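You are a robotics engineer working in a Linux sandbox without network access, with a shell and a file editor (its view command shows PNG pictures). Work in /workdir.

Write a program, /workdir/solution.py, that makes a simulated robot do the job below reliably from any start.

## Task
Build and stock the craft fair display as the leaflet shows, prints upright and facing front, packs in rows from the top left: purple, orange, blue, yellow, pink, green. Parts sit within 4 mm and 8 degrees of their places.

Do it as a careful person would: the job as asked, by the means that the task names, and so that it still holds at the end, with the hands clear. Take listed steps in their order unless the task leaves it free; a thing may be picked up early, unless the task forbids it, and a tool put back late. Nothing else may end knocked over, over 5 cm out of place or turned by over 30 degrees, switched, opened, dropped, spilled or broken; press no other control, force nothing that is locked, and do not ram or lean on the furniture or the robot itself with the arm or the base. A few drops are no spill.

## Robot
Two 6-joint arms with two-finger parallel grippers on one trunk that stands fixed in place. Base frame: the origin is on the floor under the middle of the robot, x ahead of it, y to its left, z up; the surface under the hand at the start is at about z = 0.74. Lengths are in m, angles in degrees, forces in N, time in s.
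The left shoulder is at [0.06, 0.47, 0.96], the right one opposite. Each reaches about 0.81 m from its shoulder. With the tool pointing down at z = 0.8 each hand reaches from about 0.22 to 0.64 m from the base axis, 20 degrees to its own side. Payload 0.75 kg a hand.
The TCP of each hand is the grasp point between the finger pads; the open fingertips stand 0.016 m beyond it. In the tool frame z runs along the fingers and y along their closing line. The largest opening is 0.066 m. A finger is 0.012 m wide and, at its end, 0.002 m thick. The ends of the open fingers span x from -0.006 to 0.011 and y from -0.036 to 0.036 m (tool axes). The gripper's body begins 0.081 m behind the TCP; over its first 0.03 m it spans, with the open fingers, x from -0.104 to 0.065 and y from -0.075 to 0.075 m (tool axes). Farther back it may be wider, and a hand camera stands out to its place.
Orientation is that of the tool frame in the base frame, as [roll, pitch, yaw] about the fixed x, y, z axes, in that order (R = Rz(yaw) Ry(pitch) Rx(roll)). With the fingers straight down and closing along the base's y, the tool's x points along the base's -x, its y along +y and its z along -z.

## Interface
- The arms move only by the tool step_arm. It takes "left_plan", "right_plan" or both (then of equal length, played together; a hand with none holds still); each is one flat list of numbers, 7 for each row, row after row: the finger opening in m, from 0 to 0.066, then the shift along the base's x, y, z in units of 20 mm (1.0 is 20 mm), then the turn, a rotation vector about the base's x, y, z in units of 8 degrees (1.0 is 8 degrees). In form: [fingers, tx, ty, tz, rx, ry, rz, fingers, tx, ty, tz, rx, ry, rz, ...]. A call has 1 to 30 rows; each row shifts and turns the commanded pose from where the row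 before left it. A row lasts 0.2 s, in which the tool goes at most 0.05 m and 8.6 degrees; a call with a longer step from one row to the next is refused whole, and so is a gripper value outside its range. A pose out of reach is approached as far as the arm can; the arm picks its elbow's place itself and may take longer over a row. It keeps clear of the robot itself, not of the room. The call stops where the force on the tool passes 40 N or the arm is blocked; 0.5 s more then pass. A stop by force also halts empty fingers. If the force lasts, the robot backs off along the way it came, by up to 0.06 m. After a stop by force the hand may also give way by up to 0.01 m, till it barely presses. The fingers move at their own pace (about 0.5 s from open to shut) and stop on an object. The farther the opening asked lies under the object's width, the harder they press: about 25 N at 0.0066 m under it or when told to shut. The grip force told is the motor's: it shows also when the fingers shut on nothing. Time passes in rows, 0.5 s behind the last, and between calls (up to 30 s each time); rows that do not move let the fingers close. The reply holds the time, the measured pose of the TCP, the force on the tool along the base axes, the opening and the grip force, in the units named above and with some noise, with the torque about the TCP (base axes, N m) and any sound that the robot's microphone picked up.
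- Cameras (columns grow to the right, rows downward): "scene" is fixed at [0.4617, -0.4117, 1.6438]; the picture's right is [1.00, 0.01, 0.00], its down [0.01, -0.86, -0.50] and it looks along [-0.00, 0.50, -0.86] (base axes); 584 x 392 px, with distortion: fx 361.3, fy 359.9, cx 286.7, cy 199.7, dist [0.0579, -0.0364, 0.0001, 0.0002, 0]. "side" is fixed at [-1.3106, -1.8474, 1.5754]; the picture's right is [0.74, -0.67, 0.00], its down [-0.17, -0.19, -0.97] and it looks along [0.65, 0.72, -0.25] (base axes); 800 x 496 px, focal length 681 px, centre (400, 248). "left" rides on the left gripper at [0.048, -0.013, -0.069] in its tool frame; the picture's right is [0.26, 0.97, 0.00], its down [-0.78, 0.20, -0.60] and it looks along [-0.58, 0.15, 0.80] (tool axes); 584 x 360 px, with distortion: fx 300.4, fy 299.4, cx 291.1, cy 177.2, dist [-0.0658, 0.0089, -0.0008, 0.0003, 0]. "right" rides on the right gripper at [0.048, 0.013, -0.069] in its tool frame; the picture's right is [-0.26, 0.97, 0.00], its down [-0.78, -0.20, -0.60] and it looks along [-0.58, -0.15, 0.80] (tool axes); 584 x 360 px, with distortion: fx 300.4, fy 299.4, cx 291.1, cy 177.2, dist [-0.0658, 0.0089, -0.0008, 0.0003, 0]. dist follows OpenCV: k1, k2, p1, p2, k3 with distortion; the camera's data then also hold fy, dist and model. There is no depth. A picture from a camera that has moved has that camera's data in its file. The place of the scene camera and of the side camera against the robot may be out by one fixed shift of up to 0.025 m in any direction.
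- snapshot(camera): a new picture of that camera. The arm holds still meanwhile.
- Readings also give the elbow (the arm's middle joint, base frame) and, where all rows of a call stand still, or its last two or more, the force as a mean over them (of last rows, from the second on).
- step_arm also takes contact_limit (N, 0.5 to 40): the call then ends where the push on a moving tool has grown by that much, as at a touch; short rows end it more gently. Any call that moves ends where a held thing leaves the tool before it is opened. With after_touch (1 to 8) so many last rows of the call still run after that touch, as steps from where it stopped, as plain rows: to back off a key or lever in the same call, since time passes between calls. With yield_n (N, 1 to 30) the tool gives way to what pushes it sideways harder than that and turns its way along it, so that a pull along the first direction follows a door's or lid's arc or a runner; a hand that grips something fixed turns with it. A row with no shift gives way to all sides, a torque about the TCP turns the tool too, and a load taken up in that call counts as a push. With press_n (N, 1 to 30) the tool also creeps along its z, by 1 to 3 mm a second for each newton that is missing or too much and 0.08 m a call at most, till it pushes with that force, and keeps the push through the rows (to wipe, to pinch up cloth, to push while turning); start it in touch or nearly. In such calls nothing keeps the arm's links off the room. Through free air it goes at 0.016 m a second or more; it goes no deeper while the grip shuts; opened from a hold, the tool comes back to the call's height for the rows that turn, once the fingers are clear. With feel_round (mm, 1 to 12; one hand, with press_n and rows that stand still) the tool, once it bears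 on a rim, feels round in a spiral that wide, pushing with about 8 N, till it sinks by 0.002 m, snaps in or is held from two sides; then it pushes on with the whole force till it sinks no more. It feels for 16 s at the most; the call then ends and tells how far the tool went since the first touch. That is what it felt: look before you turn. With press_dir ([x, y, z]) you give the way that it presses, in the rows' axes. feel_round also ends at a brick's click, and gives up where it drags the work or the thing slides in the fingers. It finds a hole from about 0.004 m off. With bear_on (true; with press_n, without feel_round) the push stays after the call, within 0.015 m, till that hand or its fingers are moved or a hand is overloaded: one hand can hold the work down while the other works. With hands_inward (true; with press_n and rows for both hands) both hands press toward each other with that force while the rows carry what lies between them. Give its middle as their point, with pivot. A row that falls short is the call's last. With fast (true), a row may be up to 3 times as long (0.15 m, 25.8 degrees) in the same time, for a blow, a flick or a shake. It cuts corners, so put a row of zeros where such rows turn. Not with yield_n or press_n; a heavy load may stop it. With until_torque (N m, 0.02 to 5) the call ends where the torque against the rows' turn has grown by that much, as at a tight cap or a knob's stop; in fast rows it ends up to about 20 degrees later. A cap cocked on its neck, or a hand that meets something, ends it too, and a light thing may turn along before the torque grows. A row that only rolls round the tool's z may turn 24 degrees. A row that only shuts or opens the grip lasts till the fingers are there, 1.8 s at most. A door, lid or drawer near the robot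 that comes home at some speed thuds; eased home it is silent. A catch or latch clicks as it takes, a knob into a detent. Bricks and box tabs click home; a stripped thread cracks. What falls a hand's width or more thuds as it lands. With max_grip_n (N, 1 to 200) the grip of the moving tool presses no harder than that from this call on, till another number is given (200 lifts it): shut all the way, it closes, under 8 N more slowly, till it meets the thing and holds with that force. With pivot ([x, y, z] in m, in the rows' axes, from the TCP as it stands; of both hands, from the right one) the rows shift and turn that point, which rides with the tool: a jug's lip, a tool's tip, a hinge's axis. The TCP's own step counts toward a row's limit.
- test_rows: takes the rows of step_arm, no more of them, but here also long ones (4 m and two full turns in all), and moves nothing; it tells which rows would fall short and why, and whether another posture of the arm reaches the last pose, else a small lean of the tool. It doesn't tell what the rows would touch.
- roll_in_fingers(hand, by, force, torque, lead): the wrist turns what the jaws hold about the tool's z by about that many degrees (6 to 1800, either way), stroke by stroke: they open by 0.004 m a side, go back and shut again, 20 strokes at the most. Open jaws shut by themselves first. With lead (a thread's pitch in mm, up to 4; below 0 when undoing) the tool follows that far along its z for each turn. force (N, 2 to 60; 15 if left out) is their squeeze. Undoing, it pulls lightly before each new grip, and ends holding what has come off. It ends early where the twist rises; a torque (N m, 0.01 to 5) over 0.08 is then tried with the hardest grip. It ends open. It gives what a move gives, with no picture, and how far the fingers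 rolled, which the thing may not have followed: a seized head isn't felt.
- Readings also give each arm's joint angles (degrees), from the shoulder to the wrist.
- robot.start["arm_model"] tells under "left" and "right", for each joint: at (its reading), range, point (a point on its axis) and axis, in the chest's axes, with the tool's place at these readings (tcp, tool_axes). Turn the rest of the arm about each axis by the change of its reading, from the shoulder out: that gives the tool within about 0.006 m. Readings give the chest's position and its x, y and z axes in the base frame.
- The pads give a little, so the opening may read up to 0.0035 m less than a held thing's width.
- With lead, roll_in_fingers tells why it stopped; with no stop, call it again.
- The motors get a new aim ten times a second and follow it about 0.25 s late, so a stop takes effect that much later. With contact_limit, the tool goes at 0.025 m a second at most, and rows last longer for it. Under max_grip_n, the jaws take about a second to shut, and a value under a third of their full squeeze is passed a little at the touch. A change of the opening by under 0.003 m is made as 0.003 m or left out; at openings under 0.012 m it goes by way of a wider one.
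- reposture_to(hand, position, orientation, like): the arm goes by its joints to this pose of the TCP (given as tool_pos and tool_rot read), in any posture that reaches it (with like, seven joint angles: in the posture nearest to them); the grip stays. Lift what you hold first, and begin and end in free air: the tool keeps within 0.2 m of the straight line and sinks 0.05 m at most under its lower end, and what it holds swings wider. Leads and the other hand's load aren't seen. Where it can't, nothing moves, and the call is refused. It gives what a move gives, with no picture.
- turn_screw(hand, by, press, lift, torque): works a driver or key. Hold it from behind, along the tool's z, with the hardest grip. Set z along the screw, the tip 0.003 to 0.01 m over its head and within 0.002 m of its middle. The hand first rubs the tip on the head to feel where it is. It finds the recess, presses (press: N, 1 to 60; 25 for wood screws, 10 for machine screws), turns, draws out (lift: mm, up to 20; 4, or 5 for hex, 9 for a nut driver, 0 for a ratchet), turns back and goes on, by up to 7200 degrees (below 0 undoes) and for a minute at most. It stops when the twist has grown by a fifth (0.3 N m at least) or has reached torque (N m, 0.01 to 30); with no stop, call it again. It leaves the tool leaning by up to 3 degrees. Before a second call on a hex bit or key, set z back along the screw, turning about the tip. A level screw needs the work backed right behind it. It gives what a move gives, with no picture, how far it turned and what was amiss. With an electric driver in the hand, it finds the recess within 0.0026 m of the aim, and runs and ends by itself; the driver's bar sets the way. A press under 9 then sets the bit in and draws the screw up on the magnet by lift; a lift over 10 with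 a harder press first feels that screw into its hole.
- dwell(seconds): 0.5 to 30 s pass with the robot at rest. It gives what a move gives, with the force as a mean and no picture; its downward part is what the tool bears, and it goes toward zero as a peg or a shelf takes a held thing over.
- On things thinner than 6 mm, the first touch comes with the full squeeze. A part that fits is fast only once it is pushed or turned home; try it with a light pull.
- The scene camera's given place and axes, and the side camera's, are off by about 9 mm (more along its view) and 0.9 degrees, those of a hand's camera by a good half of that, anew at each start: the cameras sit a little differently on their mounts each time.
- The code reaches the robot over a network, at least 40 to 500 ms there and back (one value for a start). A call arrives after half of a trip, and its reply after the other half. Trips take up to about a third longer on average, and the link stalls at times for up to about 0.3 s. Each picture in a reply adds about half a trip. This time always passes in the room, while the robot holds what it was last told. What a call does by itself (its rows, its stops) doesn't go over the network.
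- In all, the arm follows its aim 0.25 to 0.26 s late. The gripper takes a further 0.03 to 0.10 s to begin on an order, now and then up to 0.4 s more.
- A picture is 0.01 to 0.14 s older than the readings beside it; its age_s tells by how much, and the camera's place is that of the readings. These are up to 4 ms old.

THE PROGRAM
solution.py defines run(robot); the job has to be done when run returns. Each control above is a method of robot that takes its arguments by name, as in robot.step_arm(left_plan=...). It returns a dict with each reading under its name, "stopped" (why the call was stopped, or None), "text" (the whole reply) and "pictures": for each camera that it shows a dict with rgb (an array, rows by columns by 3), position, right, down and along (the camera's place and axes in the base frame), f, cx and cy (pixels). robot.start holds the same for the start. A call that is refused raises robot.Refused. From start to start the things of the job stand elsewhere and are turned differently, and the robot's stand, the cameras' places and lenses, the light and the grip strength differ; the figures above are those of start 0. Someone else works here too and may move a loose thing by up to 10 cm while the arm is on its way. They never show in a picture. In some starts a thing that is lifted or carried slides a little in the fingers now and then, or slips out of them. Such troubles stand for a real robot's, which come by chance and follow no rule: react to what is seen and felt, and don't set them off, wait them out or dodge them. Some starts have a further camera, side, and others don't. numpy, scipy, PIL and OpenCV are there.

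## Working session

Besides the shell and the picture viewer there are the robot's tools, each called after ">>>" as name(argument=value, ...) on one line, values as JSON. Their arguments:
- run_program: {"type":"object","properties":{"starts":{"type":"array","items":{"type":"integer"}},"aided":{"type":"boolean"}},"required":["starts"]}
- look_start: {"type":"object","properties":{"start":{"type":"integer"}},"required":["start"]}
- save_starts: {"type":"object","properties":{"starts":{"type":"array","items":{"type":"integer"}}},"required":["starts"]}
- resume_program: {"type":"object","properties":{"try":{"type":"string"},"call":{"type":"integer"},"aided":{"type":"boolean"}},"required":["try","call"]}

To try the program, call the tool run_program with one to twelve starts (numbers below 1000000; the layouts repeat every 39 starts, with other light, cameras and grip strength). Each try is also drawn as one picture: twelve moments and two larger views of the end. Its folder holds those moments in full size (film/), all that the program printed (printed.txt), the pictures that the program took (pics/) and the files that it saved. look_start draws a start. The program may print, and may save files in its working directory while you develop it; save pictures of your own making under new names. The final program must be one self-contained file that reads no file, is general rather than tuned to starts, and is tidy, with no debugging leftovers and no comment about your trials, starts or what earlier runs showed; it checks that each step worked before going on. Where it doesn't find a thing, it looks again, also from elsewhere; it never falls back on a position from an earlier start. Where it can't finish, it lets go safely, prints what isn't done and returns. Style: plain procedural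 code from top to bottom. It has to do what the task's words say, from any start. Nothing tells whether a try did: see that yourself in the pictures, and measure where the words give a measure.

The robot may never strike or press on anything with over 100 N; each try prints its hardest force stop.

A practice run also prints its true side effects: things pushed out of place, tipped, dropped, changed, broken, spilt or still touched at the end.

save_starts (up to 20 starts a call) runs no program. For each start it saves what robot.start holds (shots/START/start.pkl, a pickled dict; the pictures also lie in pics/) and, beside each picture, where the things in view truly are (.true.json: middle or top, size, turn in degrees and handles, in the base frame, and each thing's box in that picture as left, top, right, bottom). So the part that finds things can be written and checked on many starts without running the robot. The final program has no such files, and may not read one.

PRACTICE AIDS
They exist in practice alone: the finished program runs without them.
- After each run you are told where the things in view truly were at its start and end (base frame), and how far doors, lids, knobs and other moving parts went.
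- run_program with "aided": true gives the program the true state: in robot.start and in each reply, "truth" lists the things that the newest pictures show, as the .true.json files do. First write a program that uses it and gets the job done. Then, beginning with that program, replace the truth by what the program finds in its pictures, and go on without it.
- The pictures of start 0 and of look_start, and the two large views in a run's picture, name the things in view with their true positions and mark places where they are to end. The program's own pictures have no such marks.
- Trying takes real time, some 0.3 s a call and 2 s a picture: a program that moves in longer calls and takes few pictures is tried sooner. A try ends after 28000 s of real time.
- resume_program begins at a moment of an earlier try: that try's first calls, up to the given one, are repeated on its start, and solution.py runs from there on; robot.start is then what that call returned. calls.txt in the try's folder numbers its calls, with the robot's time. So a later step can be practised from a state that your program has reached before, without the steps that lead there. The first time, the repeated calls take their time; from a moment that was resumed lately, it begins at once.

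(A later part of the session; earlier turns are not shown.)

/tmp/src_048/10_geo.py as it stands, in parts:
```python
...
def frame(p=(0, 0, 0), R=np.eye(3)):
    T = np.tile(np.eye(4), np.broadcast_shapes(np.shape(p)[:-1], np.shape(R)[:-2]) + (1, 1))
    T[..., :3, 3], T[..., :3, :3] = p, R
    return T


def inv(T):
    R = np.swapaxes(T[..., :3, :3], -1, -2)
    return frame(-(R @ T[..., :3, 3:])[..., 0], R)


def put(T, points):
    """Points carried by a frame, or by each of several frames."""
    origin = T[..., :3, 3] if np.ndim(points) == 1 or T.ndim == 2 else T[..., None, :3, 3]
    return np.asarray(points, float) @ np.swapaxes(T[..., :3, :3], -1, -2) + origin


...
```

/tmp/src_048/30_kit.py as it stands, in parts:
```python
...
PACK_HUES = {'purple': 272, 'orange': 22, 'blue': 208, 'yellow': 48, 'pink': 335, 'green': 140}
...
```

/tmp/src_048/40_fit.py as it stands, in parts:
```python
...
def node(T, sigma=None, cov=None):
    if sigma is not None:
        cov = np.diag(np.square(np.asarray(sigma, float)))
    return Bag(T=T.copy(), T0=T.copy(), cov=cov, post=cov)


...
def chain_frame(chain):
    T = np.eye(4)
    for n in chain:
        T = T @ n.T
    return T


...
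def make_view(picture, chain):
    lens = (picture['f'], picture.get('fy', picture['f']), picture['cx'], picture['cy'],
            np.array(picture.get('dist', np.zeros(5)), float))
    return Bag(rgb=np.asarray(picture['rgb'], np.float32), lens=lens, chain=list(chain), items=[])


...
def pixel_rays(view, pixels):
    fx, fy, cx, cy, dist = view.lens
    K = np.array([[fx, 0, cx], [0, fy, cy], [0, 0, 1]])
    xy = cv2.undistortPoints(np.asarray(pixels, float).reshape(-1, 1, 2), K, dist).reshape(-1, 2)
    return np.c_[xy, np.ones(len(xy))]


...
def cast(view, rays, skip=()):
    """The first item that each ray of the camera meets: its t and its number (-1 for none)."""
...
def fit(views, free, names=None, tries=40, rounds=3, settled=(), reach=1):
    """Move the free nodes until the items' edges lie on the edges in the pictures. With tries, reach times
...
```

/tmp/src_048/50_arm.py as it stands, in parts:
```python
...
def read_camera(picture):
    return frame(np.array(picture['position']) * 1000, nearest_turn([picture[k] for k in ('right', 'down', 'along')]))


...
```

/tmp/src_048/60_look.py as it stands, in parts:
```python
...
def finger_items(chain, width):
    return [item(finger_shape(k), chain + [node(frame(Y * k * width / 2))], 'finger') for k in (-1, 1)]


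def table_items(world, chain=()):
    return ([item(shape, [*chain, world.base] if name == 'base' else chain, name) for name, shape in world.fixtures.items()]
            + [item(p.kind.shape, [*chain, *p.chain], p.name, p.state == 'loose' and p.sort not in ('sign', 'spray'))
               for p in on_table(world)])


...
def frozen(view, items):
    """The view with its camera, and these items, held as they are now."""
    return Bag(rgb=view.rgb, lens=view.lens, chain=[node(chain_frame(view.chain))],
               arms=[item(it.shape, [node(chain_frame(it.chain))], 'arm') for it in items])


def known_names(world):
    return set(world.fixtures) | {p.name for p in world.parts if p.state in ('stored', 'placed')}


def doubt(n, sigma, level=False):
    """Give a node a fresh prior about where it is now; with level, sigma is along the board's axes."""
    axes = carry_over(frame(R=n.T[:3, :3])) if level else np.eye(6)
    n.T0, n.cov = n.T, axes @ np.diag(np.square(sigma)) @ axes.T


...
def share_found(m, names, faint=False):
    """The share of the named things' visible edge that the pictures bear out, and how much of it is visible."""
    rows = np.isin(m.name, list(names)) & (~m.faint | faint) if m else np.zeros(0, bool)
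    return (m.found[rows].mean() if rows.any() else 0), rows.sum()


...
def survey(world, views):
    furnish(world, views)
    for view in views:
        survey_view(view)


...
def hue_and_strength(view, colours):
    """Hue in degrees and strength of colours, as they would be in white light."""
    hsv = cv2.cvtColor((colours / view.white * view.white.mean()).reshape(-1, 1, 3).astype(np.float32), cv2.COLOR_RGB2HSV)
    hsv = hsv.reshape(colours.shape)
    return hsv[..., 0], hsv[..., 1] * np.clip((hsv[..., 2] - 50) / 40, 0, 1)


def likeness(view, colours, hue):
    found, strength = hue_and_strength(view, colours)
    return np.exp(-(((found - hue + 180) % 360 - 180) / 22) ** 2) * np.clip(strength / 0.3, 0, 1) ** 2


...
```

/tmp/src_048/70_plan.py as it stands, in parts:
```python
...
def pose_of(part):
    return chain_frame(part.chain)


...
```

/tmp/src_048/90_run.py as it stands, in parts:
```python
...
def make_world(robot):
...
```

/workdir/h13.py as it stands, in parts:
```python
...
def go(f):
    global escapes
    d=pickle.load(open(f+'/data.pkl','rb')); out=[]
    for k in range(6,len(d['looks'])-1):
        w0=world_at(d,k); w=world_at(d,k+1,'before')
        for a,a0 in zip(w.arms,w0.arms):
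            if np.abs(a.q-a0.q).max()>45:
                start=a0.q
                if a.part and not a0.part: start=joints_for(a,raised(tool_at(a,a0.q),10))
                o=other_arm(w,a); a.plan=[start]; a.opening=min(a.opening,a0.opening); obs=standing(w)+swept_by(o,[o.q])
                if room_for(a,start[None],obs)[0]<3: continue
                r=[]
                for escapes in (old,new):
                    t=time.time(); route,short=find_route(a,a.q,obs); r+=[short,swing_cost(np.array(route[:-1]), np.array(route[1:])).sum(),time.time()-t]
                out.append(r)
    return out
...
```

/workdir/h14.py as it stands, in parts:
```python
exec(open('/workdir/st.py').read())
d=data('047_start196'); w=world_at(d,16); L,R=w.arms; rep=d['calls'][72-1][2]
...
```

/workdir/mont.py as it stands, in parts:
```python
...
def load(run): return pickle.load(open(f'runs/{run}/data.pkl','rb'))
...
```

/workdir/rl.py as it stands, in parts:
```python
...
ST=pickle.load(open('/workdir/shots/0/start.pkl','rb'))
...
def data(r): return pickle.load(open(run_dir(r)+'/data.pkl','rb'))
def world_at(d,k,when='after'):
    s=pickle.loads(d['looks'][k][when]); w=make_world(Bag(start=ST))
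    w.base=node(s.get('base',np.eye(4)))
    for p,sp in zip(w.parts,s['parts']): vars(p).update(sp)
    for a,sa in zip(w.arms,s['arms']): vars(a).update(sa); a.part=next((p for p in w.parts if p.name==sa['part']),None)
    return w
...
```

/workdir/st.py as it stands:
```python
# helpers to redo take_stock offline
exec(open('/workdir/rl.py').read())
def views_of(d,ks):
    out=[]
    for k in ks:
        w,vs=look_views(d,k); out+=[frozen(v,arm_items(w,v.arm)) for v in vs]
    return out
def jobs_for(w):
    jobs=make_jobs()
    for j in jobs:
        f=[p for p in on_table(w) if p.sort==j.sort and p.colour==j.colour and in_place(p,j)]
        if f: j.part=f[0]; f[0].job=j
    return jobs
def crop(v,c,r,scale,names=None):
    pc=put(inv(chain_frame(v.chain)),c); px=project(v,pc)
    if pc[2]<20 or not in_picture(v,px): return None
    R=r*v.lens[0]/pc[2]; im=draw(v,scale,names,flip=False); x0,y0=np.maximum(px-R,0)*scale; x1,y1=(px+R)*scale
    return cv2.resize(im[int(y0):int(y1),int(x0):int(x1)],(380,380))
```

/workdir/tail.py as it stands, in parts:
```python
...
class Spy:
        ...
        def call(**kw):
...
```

View /workdir/v/m.png

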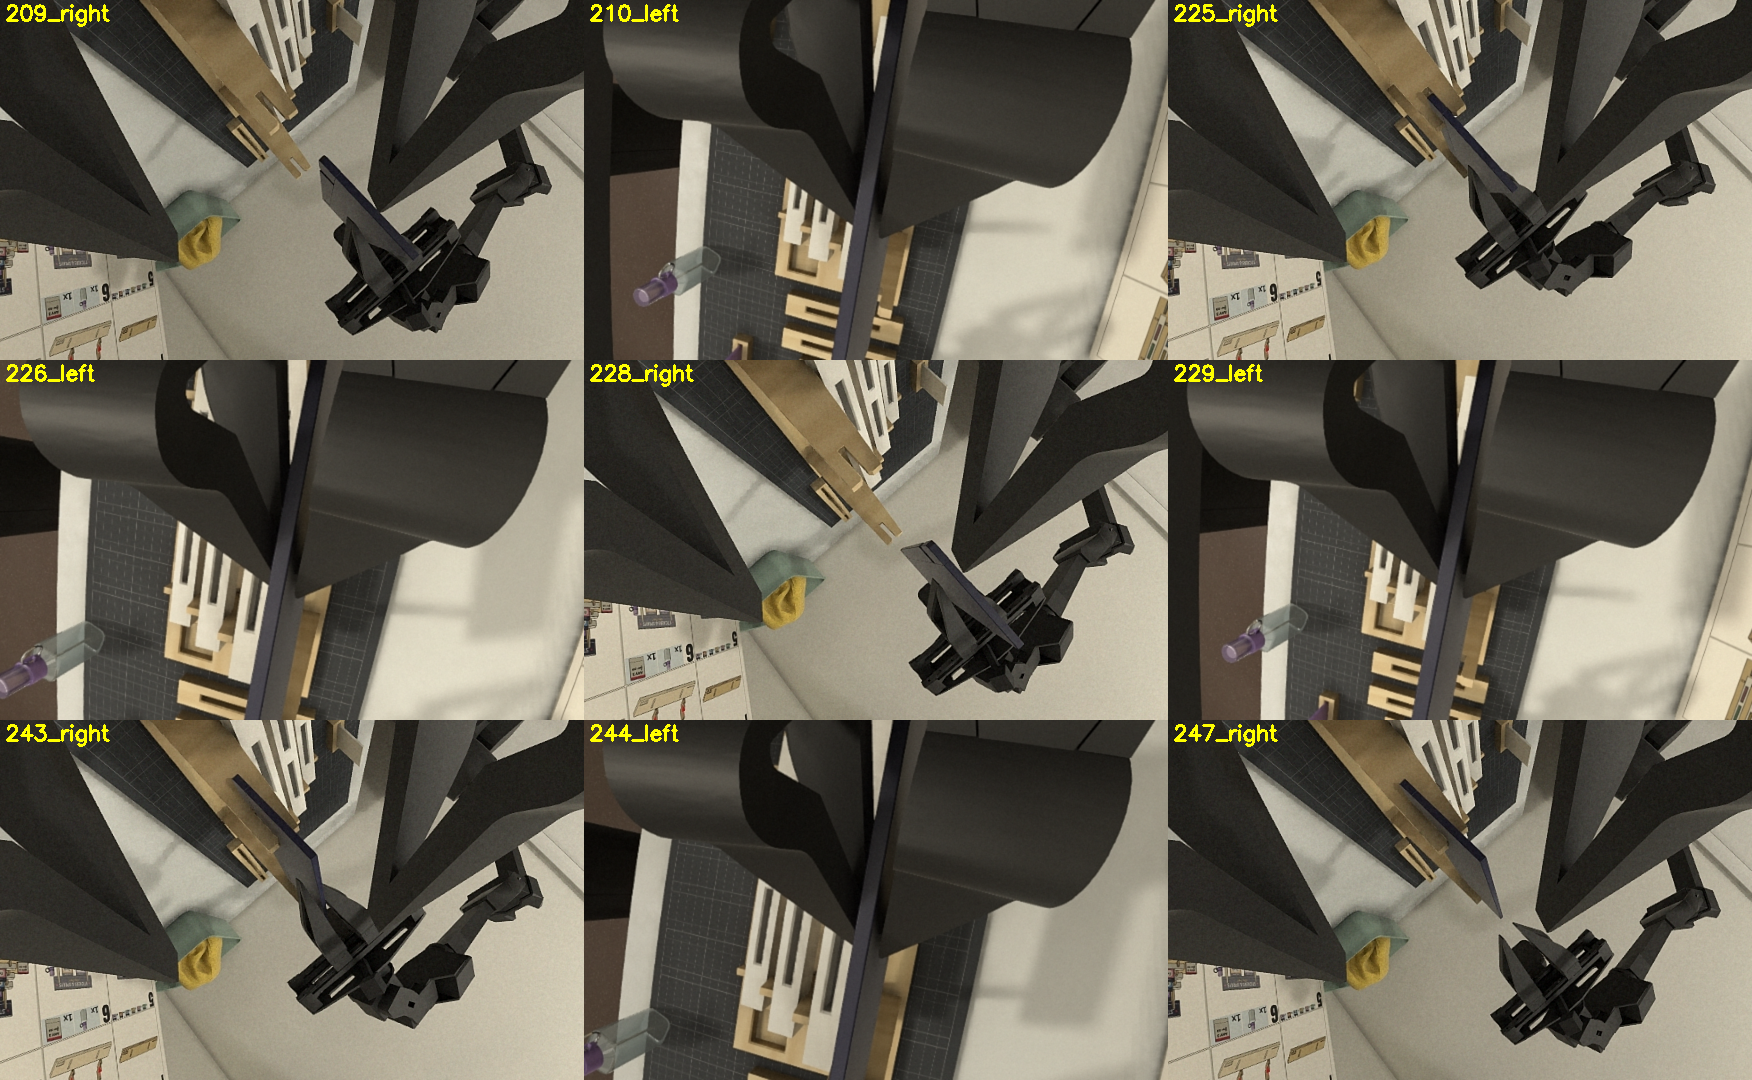

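View /workdir/v/m2.png

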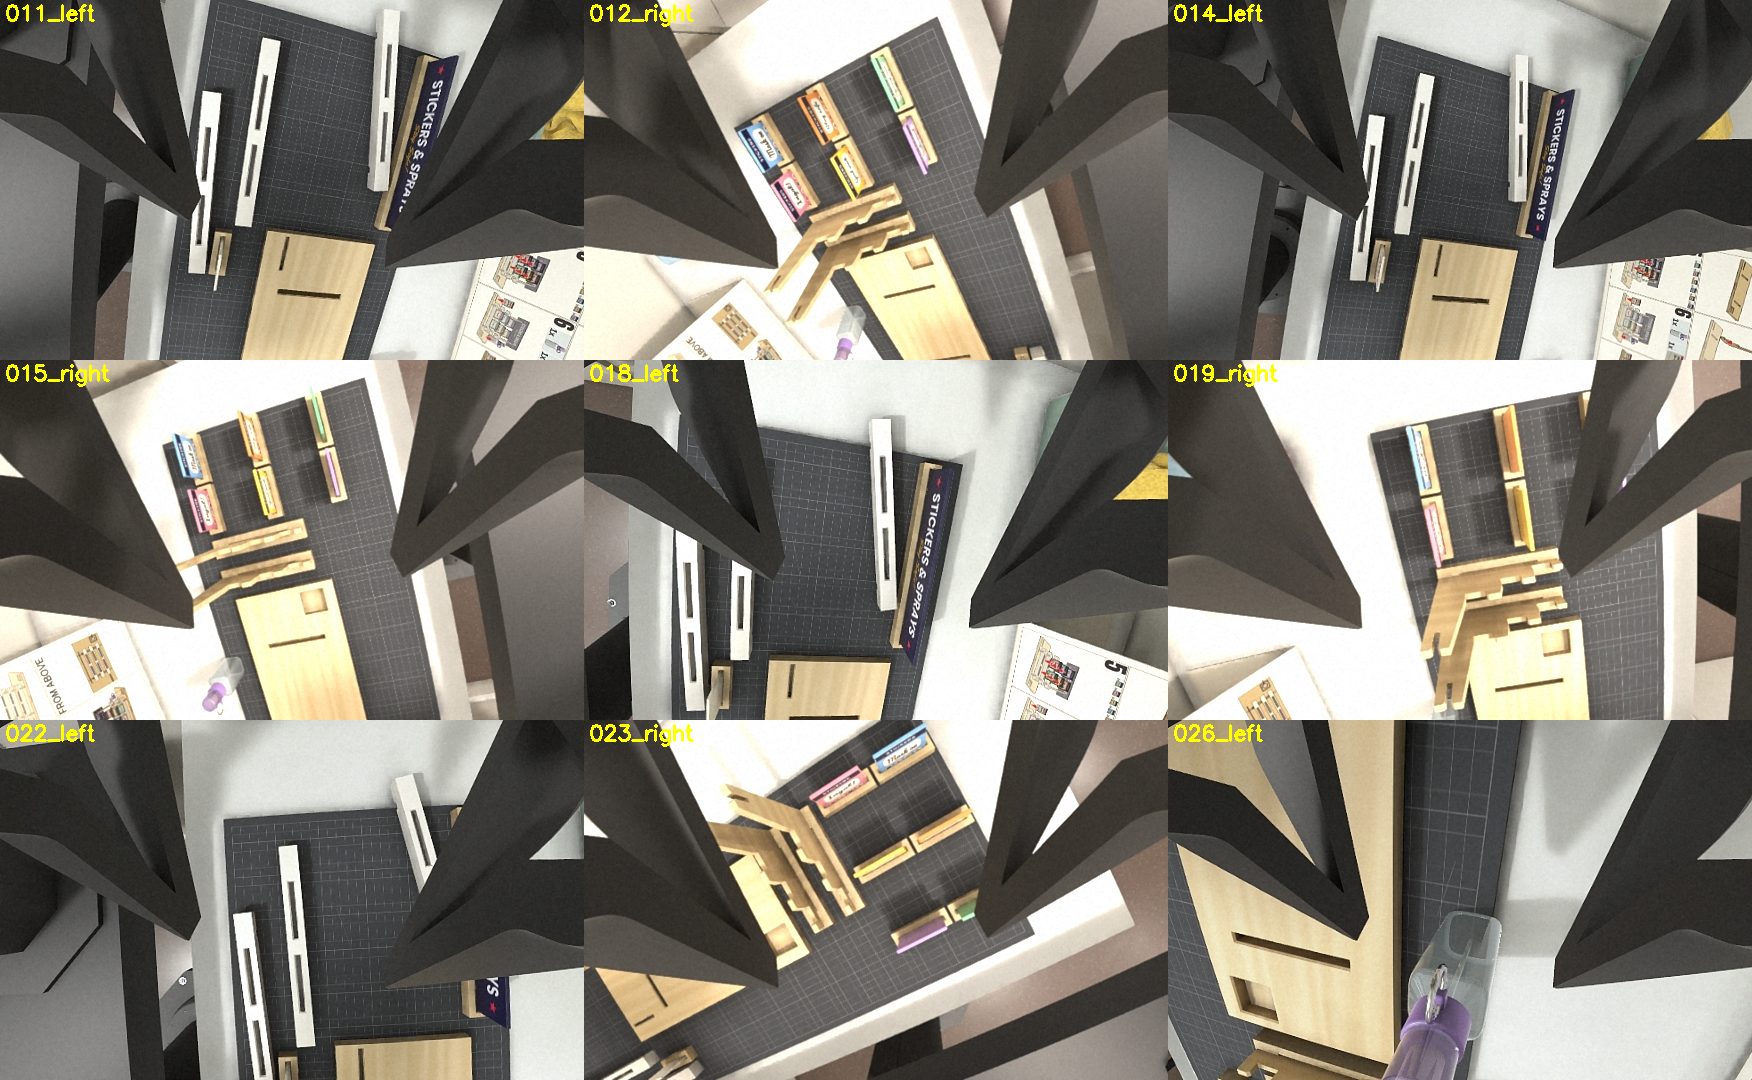

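```bash
cd /workdir; grep -n -B1 -A12 "^def hue_and_strength" src/60_look.py; grep -n "likeness\|hue_and_strength\|HUE_BOOST\|\.white" src/*.py; grep -n -A14 "^def survey(\|^def furnish" src/60_look.py; grep -n -A60 "^def find_part(" src/60_look.py | head -90; grep -n -A22 "^def could_be" src/60_look.py
cat > c1.py <<'EOF'
exec(open('/workdir/st.py').read())
import json
from multiprocessing import Pool
def samples(w,views):
    survey(w,views); out=[]
    for v in views:
        half=v.rgb[::2,::2]; cam=chain_frame(v.chain); rec=dict(white=v.white,table=half[v.shows=='table'][::20].astype(np.uint8),mat=half[v.shows=='mat'][::20].astype(np.uint8),packs={})
        for p in w.parts:
            if p.sort=='pack':
                px=np.argwhere(v.shows==p.name)[:,::-1]*2
                if len(px):
                    rays=pixel_rays(v,px); dep,_=cast(v,rays); pts=put(inv(pose_of(p))@cam,rays.reshape(-1,3)*dep[:,None])
                    rec['packs'][p.name]=(half[v.shows==p.name].astype(np.uint8),pts.astype(np.float32))
        out.append(rec)
    return out
def go(f):
    try:
        d=pickle.load(open(f+'/data.pkl','rb')); ks=[]
        for k,L in enumerate(d['looks']):
            if L['parts']: break
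            ks.append(k)
        w=world_at(d,ks[-1]); return f,samples(w,views_of(d,ks))
    except Exception as e: return f,None
def from_pics(f,names,base):
    w=make_world(Bag(start=ST)); views=[]
    for n in names:
        pic=json.load(open(f'{f}/pics/{n}.json')); pic['rgb']=cv2.imread(f'{f}/pics/{n}.png')[...,::-1]
        cam=node(frame(-np.array([*base,748.]))@read_camera(pic)); doubt(cam,[18,18,12,3,3,3])
        v=make_view(pic,[cam]); a=w.arms['right' in n]; fing=finger_items([cam,node(inv(a.mount.T))],66); v.items=table_items(w)+fing
        m=fit([v],[cam],known_names(w),1500,4); print(n,share_found(m,known_names(w)),flush=True); views.append(frozen(v,fing))
    return f,samples(w,views)
if sys.argv[1]=='228': pickle.dump(from_pics('runs/049_start228',['012_right','015_right','019_right','023_right'],(445,106)),open('/tmp/c228.pkl','wb'))
else:
    fs=sorted(sum((glob.glob(f'runs/0{k}_*') for k in (26,27,28,29,30,33,34,41,42,43,44,45,46,47,25,20)),[]))
    with Pool(2) as P: r=[x for x in P.map(go,[f for f in fs if os.path.exists(f+'/data.pkl')],1) if x[1]]
    pickle.dump(r,open('/tmp/call.pkl','wb')); print(len(r))
EOF
export OMP_NUM_THREADS=1; python c1.py 228; nohup python c1.py all > /tmp/c1.log 2>&1 &
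```

```text
305-
306:def hue_and_strength(view, colours):
307-    """Hue in degrees and strength of colours, as they would be in white light."""
308-    hsv = cv2.cvtColor((colours / view.white * view.white.mean()).reshape(-1, 1, 3).astype(np.float32), cv2.COLOR_RGB2HSV)
309-    hsv = hsv.reshape(colours.shape)
310-    return hsv[..., 0], hsv[..., 1] * np.clip((hsv[..., 2] - 50) / 40, 0, 1)
311-
312-
313-def likeness(view, colours, hue):
314-    found, strength = hue_and_strength(view, colours)
315-    return np.exp(-(((found - hue + 180) % 360 - 180) / 22) ** 2) * np.clip(strength / 0.3, 0, 1) ** 2
316-
317-
318-def colour_votes(views, part):
src/40_fit.py:6:EDGE_NOISE, SHAPE_ERROR, HUE_BOOST = 1.2, 0.22, 1.7
src/40_fit.py:119:    strips = [strip + HUE_BOOST * (strip - strip.mean(2, keepdims=True)) for strip in strips]
src/60_look.py:218:    view.white = np.median(view.rgb[::2, ::2][view.shows == 'table'], 0) if (view.shows == 'table').sum() > 200 else np.full(3, 180.0)
src/60_look.py:306:def hue_and_strength(view, colours):
src/60_look.py:308:    hsv = cv2.cvtColor((colours / view.white * view.white.mean()).reshape(-1, 1, 3).astype(np.float32), cv2.COLOR_RGB2HSV)
src/60_look.py:313:def likeness(view, colours, hue):
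src/60_look.py:314:    found, strength = hue_and_strength(view, colours)
src/60_look.py:324:            votes += [likeness(view, colours, hue).sum() for hue in PACK_HUES.values()]
src/60_look.py:368:        total, weight = total + likeness(view, colours, PACK_HUES['purple']) * plain * bare, weight + plain * bare
src/60_look.py:377:    hue, strength = hue_and_strength(view, colours)
src/60_look.py:379:    bright = np.clip((colours.mean(2) / view.white.mean() - 0.35) / 0.15, 0, 1)
289:def furnish(world, views):
290-    for view in views:
291-        view.items = table_items(world) + view.arms
292-
293-
294:def survey(world, views):
295-    furnish(world, views)
296-    for view in views:
297-        survey_view(view)
298-
299-
300-def ground_under(world, points):
301-    """The height of the table, the mat or the base under the points."""
302-    over = [box_distance(world.fixtures[name], points * [1, 1, 0] + z * Z) == 0 for name, z in (('base', 1), ('mat', -1))]
303-    return np.select(over, [14, 0], -8)
304-
305-
306-def hue_and_strength(view, colours):
307-    """Hue in degrees and strength of colours, as they would be in white light."""
308-    hsv = cv2.cvtColor((colours / view.white * view.white.mean()).reshape(-1, 1, 3).astype(np.float32), cv2.COLOR_RGB2HSV)
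482:def find_part(world, views, jobs, part):
483-    """Search the views for a missing part on the whole table. One that was seen before may also lean on something,
484-    or be in a slot where it belongs."""
485-    search, count = (spray_guesses, 2) if part.sort == 'spray' else (outline_guesses, 3)
486-    for rests in [sum(part.kind.rests, [])] if part.seen else part.kind.rests:
487-        if part.state == 'missing':
488-            poses, places = [pose for rest in rests for pose in search(world, views, part.kind, rest, count)], []
489-            if part.seen:
490-                poses += leaning_guesses(world, views, part, 16) + (fallen_guesses(world, part) if part.home else [])
491-                places = [part.home] * bool(part.home) + [job for job in jobs if job.sort == part.sort and not job.part]
492-            take_best(world, views, part, [(pose, 'loose') for pose in poses] + [(place.goal, place.state) for place in places])
458:def could_be(world, part, pose, state, slack=2):
459-    """Whether the part could be at this pose, give or take slack in height. A loose one has to rest on something,
460-    and to go through nothing, but for a corner in a slot."""
461-    others = [p for p in on_table(world) if p is not part]
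462-    points, middle = put(raised(pose, slack), part.kind.cloud.bundles), put(pose, part.kind.shape.centre)
463-    gaps = points[..., 2] - ground_under(world, points).clip(None, 0)
464-    for shape, T in fixed(world)[:len(world.fixtures)] + bulks(others):
465-        gaps = np.minimum(gaps, distance_to(shape, put(inv(T), points)))
466-    rests = (gaps < -2.5).mean() <= 0.1 * part.seen and gaps.min() < 6 + 2 * slack
467-    return ((rests or state != 'loose') and all(distance_to(shape, middle) > 0 for shape in world.room)
468-            and all(length(put(pose_of(p), p.kind.shape.centre) - middle) > 12 for p in others if p.kind is part.kind))
469-
470-
471-def take_best(world, views, part, guesses):
472-    """Set the missing part down at the guess that the views bear out best, if they bear any out."""
473-    found = [try_pose(world, views, part, pose, state) for pose, state in guesses if could_be(world, part, pose, state, 15)]
474-    for _, enough, pose, state in sorted(found, key=lambda f: -f[0]):
475-        if enough and could_be(world, part, pose, state):
476-            set_down(part, pose, state)
477-            if state == 'loose' or len(part.ways) > 1:
478-                part.ways = -6.0 * (np.arange(len(part.kind.lookalikes)) > 0)
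479-            return survey(world, views)
480-
012_right (np.float64(0.9347826086956522), np.int64(828))
015_right (np.float64(0.8861788617886179), np.int64(738))
019_right (np.float64(0.9440559440559441), np.int64(572))
023_right (np.float64(0.8753387533875339), np.int64(738))
```

```bash
cd /workdir; cat > c2.py <<'EOF'
exec(open('/workdir/st.py').read())
np.set_printoptions(precision=2,suppress=True,linewidth=200)
f,recs=pickle.load(open('/tmp/c228.pkl','rb'))
names=['purple','green','yellow','orange','pink','blue']
V=np.full((6,6),0.1)
for r in recs:
    v=Bag(white=r['white']); print('white',r['white'],'mat',np.median(r['mat'],0))
    for k in range(6):
        if f'pack {k+1}' in r['packs']:
            c,p=r['packs'][f'pack {k+1}']; c=c.astype(np.float32)
            votes=np.array([likeness(v,c,h).sum() for h in PACK_HUES.values()]); V[k]+=votes
            h,s=hue_and_strength(v,c); hh=np.degrees(np.angle((np.exp(1j*np.radians(h))*np.clip(s/0.3,0,1)**2).sum()))%360
            print('  ',names[k],len(c),votes.round(0),'hue %.0f'%hh)
print(list(PACK_HUES)); print(V/V.sum(1,keepdims=True))
EOF
OMP_NUM_THREADS=1 python c2.py; cat /tmp/c1.log; python - <<'EOF'
import cv2, numpy as np, glob,os
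fs=sorted(glob.glob('/workdir/runs/049_start228/pics/*.png')); print([os.path.basename(f)[:-4] for f in fs][40:120])
EOF
cat runs/049_start228/calls.txt | awk '$4=="snapshot"{printf "%s:%s ", $1,$2}' | cut -c1-1500
```

```text
white [253. 252. 247.] mat [103.  99.  96.]
   purple 146 [8. 5. 0. 1. 7. 0.] hue 313
   green 166 [ 0.  1.  0.  5.  0. 18.] hue 112
   yellow 220 [  0.  40.   0. 125.   0.   0.] hue 49
   orange 255 [  0. 152.   0.  77.   3.   0.] hue 27
   pink 257 [ 4. 25.  0.  4. 69.  0.] hue 347
   blue 292 [  3.   5. 107.   4.   0.   0.] hue 214
white [254. 253. 251.] mat [102.  99.  96.]
   purple 40 [2. 0. 0. 0. 2. 0.] hue 306
   green 49 [ 0.  0.  0.  3.  0. 10.] hue 109
   yellow 127 [ 0. 20.  0. 88.  0.  0.] hue 52
   orange 135 [ 0. 63.  0. 73.  0.  0.] hue 37
   pink 186 [ 0. 22.  0.  5. 50.  0.] hue 353
   blue 200 [ 0.  3. 58.  3.  0.  0.] hue 209
white [254. 254. 254.] mat [107. 103.  99.]
   yellow 169 [  0.  60.   0. 138.   0.   0.] hue 47
   orange 194 [  0. 124.   0. 114.   0.   0.] hue 37
   pink 155 [ 0. 28.  0.  6. 10.  0.] hue 8
   blue 176 [ 0.  2. 12.  3.  0.  1.] hue 184
white [253. 253. 251.] mat [93. 90. 86.]
   purple 177 [ 4.  6.  0.  0. 61.  0.] hue 329
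   green 34 [0. 0. 0. 3. 0. 2.] hue 89
   yellow 77 [ 0. 10.  0. 65.  0.  0.] hue 55
   orange 85 [ 0. 45.  0. 71.  0.  0.] hue 39
   pink 245 [ 0. 48.  0. 10. 56.  0.] hue 359
   blue 278 [ 1.  5. 83.  5.  0.  0.] hue 208
['purple', 'orange', 'blue', 'yellow', 'pink', 'green']
[[0.15 0.11 0.   0.02 0.72 0.  ]
 [0.   0.03 0.   0.26 0.   0.7 ]
 [0.   0.24 0.   0.76 0.   0.  ]
 [0.   0.53 0.   0.46 0.01 0.  ]
 [0.01 0.37 0.   0.07 0.55 0.  ]
 [0.02 0.05 0.88 0.05 0.   0.  ]]
['126_left', '127_right', '130_left', '138_right', '139_left', '148_right', '149_left', '152_right', '153_left', '155_left', '162_right', '163_left', '171_right', '172_left', '175_right', '176_left', '179_left', '186_right', '188_left', '194_right', '195_left', '198_right', '199_left', '202_left', '208_right', '209_left', '217_right', '218_left', '221_right', '222_left', '224_right', '232_left', '233_right', '241_right', '242_left', '249_right', '250_left', '254_right', '255_left', '258_right', '266_left', '267_right', '275_left', '276_right', '280_left', '281_right', '284_right', '293_left', '294_right', '302_right', '303_left', '310_right', '311_left', '314_right', '315_left', '318_right', '325_left', '326_right', '334_left', '335_right', '338_left', '339_right', '341_right', '349_left', '350_right', '357_right', '358_left', '365_right', '366_left', '369_right', '370_left', '372_right', '378_left', '379_right', '386_left', '387_right', '390_left', '391_right', '393_right', '399_left']
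2:4.6 3:4.9 5:6.7 6:7.0 7:7.5 9:13.5 10:14.1 12:17.7 13:18.2 15:21.8 16:22.5 18:27.1 19:27.6 21:62.4 30:82.3 31:82.6 39:104.8 40:105.1 46:113.0 47:113.4 50:118.2 51:118.6 53:127.1 61:151.3 62:151.6 70:170.2 71:170.6 77:178.9 78:179.3 81:183.5 82:183.9 85:199.2 91:211.2 92:211.6 100:222.2 101:222.6 104:227.2 105:227.6 107:237.3 114:255.3 115:255.7 123:267.0 124:267.3 127:272.1 128:272.4 130:280.7 136:293.9 137:294.3 144:304.7 145:305.1 148:310.1 149:310.4 151:318.8 158:335.4 159:335.7 165:345.0 166:345.4 169:351.4 170:351.8 172:361.0 178:374.5 179:374.8 186:385.3 187:385.7 190:390.9 191:391.2 193:398.1 200:417.4 201:417.7 208:432.2 209:432.5 216:442.4 217:442.7 220:447.1 221:447.4 224:461.5 231:479.4 232:479.8 240:491.2 241:491.5 244:496.2 245:496.6 248:509.3 256:528.4 257:528.7 265:547.8 266:548.1 272:556.9 273:557.2 276:562.0 277:562.3 280:572.1 286:586.1 287:586.5 295:597.5 296:597.9 299:602.6 300:603.0 302:611.2 309:627.3 310:627.6 317:642.6 318:642.9 324:652.0 325:652.3 328:657.0 329:657.4 331:666.3 337:678.2 338:678.5 344:687.5 345:687.9 348:692.6 349:693.0 351:698.6 357:709.5 358:709.9 364:718.6 365:718.9 368:724.0 369:724.3 371:730.4 377:744.7 378:745.0 384:753.7 385:754.0 388:758.3 389:758.6 392:768.7 393:769.2 395:774.2 396:774.7 398:778.2 
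```

```bash
cd /workdir; sleep 45; cat /tmp/c1.log; cat > c3.py <<'EOF'
exec(open('/workdir/st.py').read())
np.set_printoptions(precision=2,suppress=True,linewidth=200)
R=pickle.load(open('/tmp/call.pkl','rb'))+[pickle.load(open('/tmp/c228.pkl','rb'))]
names=['purple','green','yellow','orange','pink','blue']
rat=np.array([np.median(r['mat'],0)/r['white'] for f,recs in R for r in recs if r['white'].max()<235 and len(r['table'])>20 and len(r['mat'])>20]); rat/=rat.mean(1,keepdims=True)
print('mat/table',len(rat),np.median(rat,0),rat.std(0)); MT=np.median(rat,0)
print('clipped share',np.mean([r['white'].max()>245 for f,recs in R for r in recs if r['packs']]))
def hues(recs,mode,band):
    z=np.zeros(6,complex)
    for r in recs:
        wh=r['white']
        if (mode=='mat' or (mode=='clip' and wh.max()>240)) and len(r['mat'])>10: m=np.median(r['mat'],0)/MT; wh=m/m.mean()*wh.mean()
        for k in range(6):
            if f'pack {k+1}' in r['packs']:
                c,p=r['packs'][f'pack {k+1}']; h,s=hue_and_strength(Bag(white=wh),c.astype(np.float32))
                wt=np.clip(s/band,0,1)**2
                z[k]+=(np.exp(1j*np.radians(h))*wt).sum()
    return z
for mode in ('table','clip','mat'):
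  for band in (0.3,0.6):
    Zs=np.array([hues(recs,mode,band) for f,recs in R]); H=np.degrees(np.angle(Zs)); ref=np.array([PACK_HUES[n] for n in names]); D=(H-ref+180)%360-180
    print(mode,band,'med',(np.median(D,0)+ref).round(),'min',(D.min(0)+ref).round(),'max',(D.max(0)+ref).round(),'228',(D[-1]+ref).round())
    A=D+ref; print('    gaps pink-purple %.0f orange-pink %.0f yellow-orange %.0f green-yellow %.0f'%((A[:,4]-A[:,0]).min(),(A[:,3]+360-A[:,4]).min(),(A[:,2]-A[:,3]).min(),(A[:,1]-A[:,2]).min()),'least weight',np.abs(Zs).min(0).round())
EOF
OMP_NUM_THREADS=1 python c3.py
```

```text
144
mat/table 1067 [0.97 0.99 1.03] [0.01 0.01 0.01]
clipped share 0.010622154779969651
table 0.3 med [278. 129.  43.  26. 352. 214.] min [268. 104.  41.  24. 341. 209.] max [324. 140.  50.  34. 359. 216.] 228 [324. 104.  50.  34. 355. 209.]
    gaps pink-purple 31 orange-pink 28 yellow-orange 15 green-yellow 54 least weight [ 99.  79. 236. 113. 278. 179.]
table 0.6 med [278. 129.  43.  26. 351. 213.] min [268. 102.  42.  25. 342. 210.] max [324. 140.  48.  32. 359. 216.] 228 [324. 102.  48.  32. 355. 210.]
    gaps pink-purple 31 orange-pink 28 yellow-orange 15 green-yellow 54 least weight [ 25.  20. 169.  98.  85.  63.]
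clip 0.3 med [278. 129.  43.  26. 352. 214.] min [268. 110.  41.  24. 332. 210.] max [303. 140.  57.  37. 359. 216.] 228 [281. 136.  57.  37. 332. 212.]
    gaps pink-purple 49 orange-pink 28 yellow-orange 15 green-yellow 66 least weight [ 99.  79. 236. 113. 256. 179.]
clip 0.6 med [278. 129.  43.  26. 351. 213.] min [268. 110.  42.  25. 332. 210.] max [303. 140.  53.  34. 359. 216.] 228 [281. 136.  53.  34. 332. 213.]
    gaps pink-purple 49 orange-pink 28 yellow-orange 15 green-yellow 65 least weight [ 25.  20. 169.  98.  68.  63.]
mat 0.3 med [278. 130.  43.  26. 351. 214.] min [270. 114.  40.  24. 332. 212.] max [298. 141.  57.  37. 358. 217.] 228 [281. 136.  57.  37. 332. 212.]
    gaps pink-purple 50 orange-pink 28 yellow-orange 14 green-yellow 70 least weight [ 92.  73. 238. 113. 256. 182.]
mat 0.6 med [277. 130.  43.  26. 351. 214.] min [270. 114.  41.  24. 332. 212.] max [297. 141.  53.  34. 357. 216.] 228 [281. 136.  53.  34. 332. 213.]
    gaps pink-purple 51 orange-pink 29 yellow-orange 15 green-yellow 69 least weight [ 23.  18. 170.  96.  68.  64.]
```

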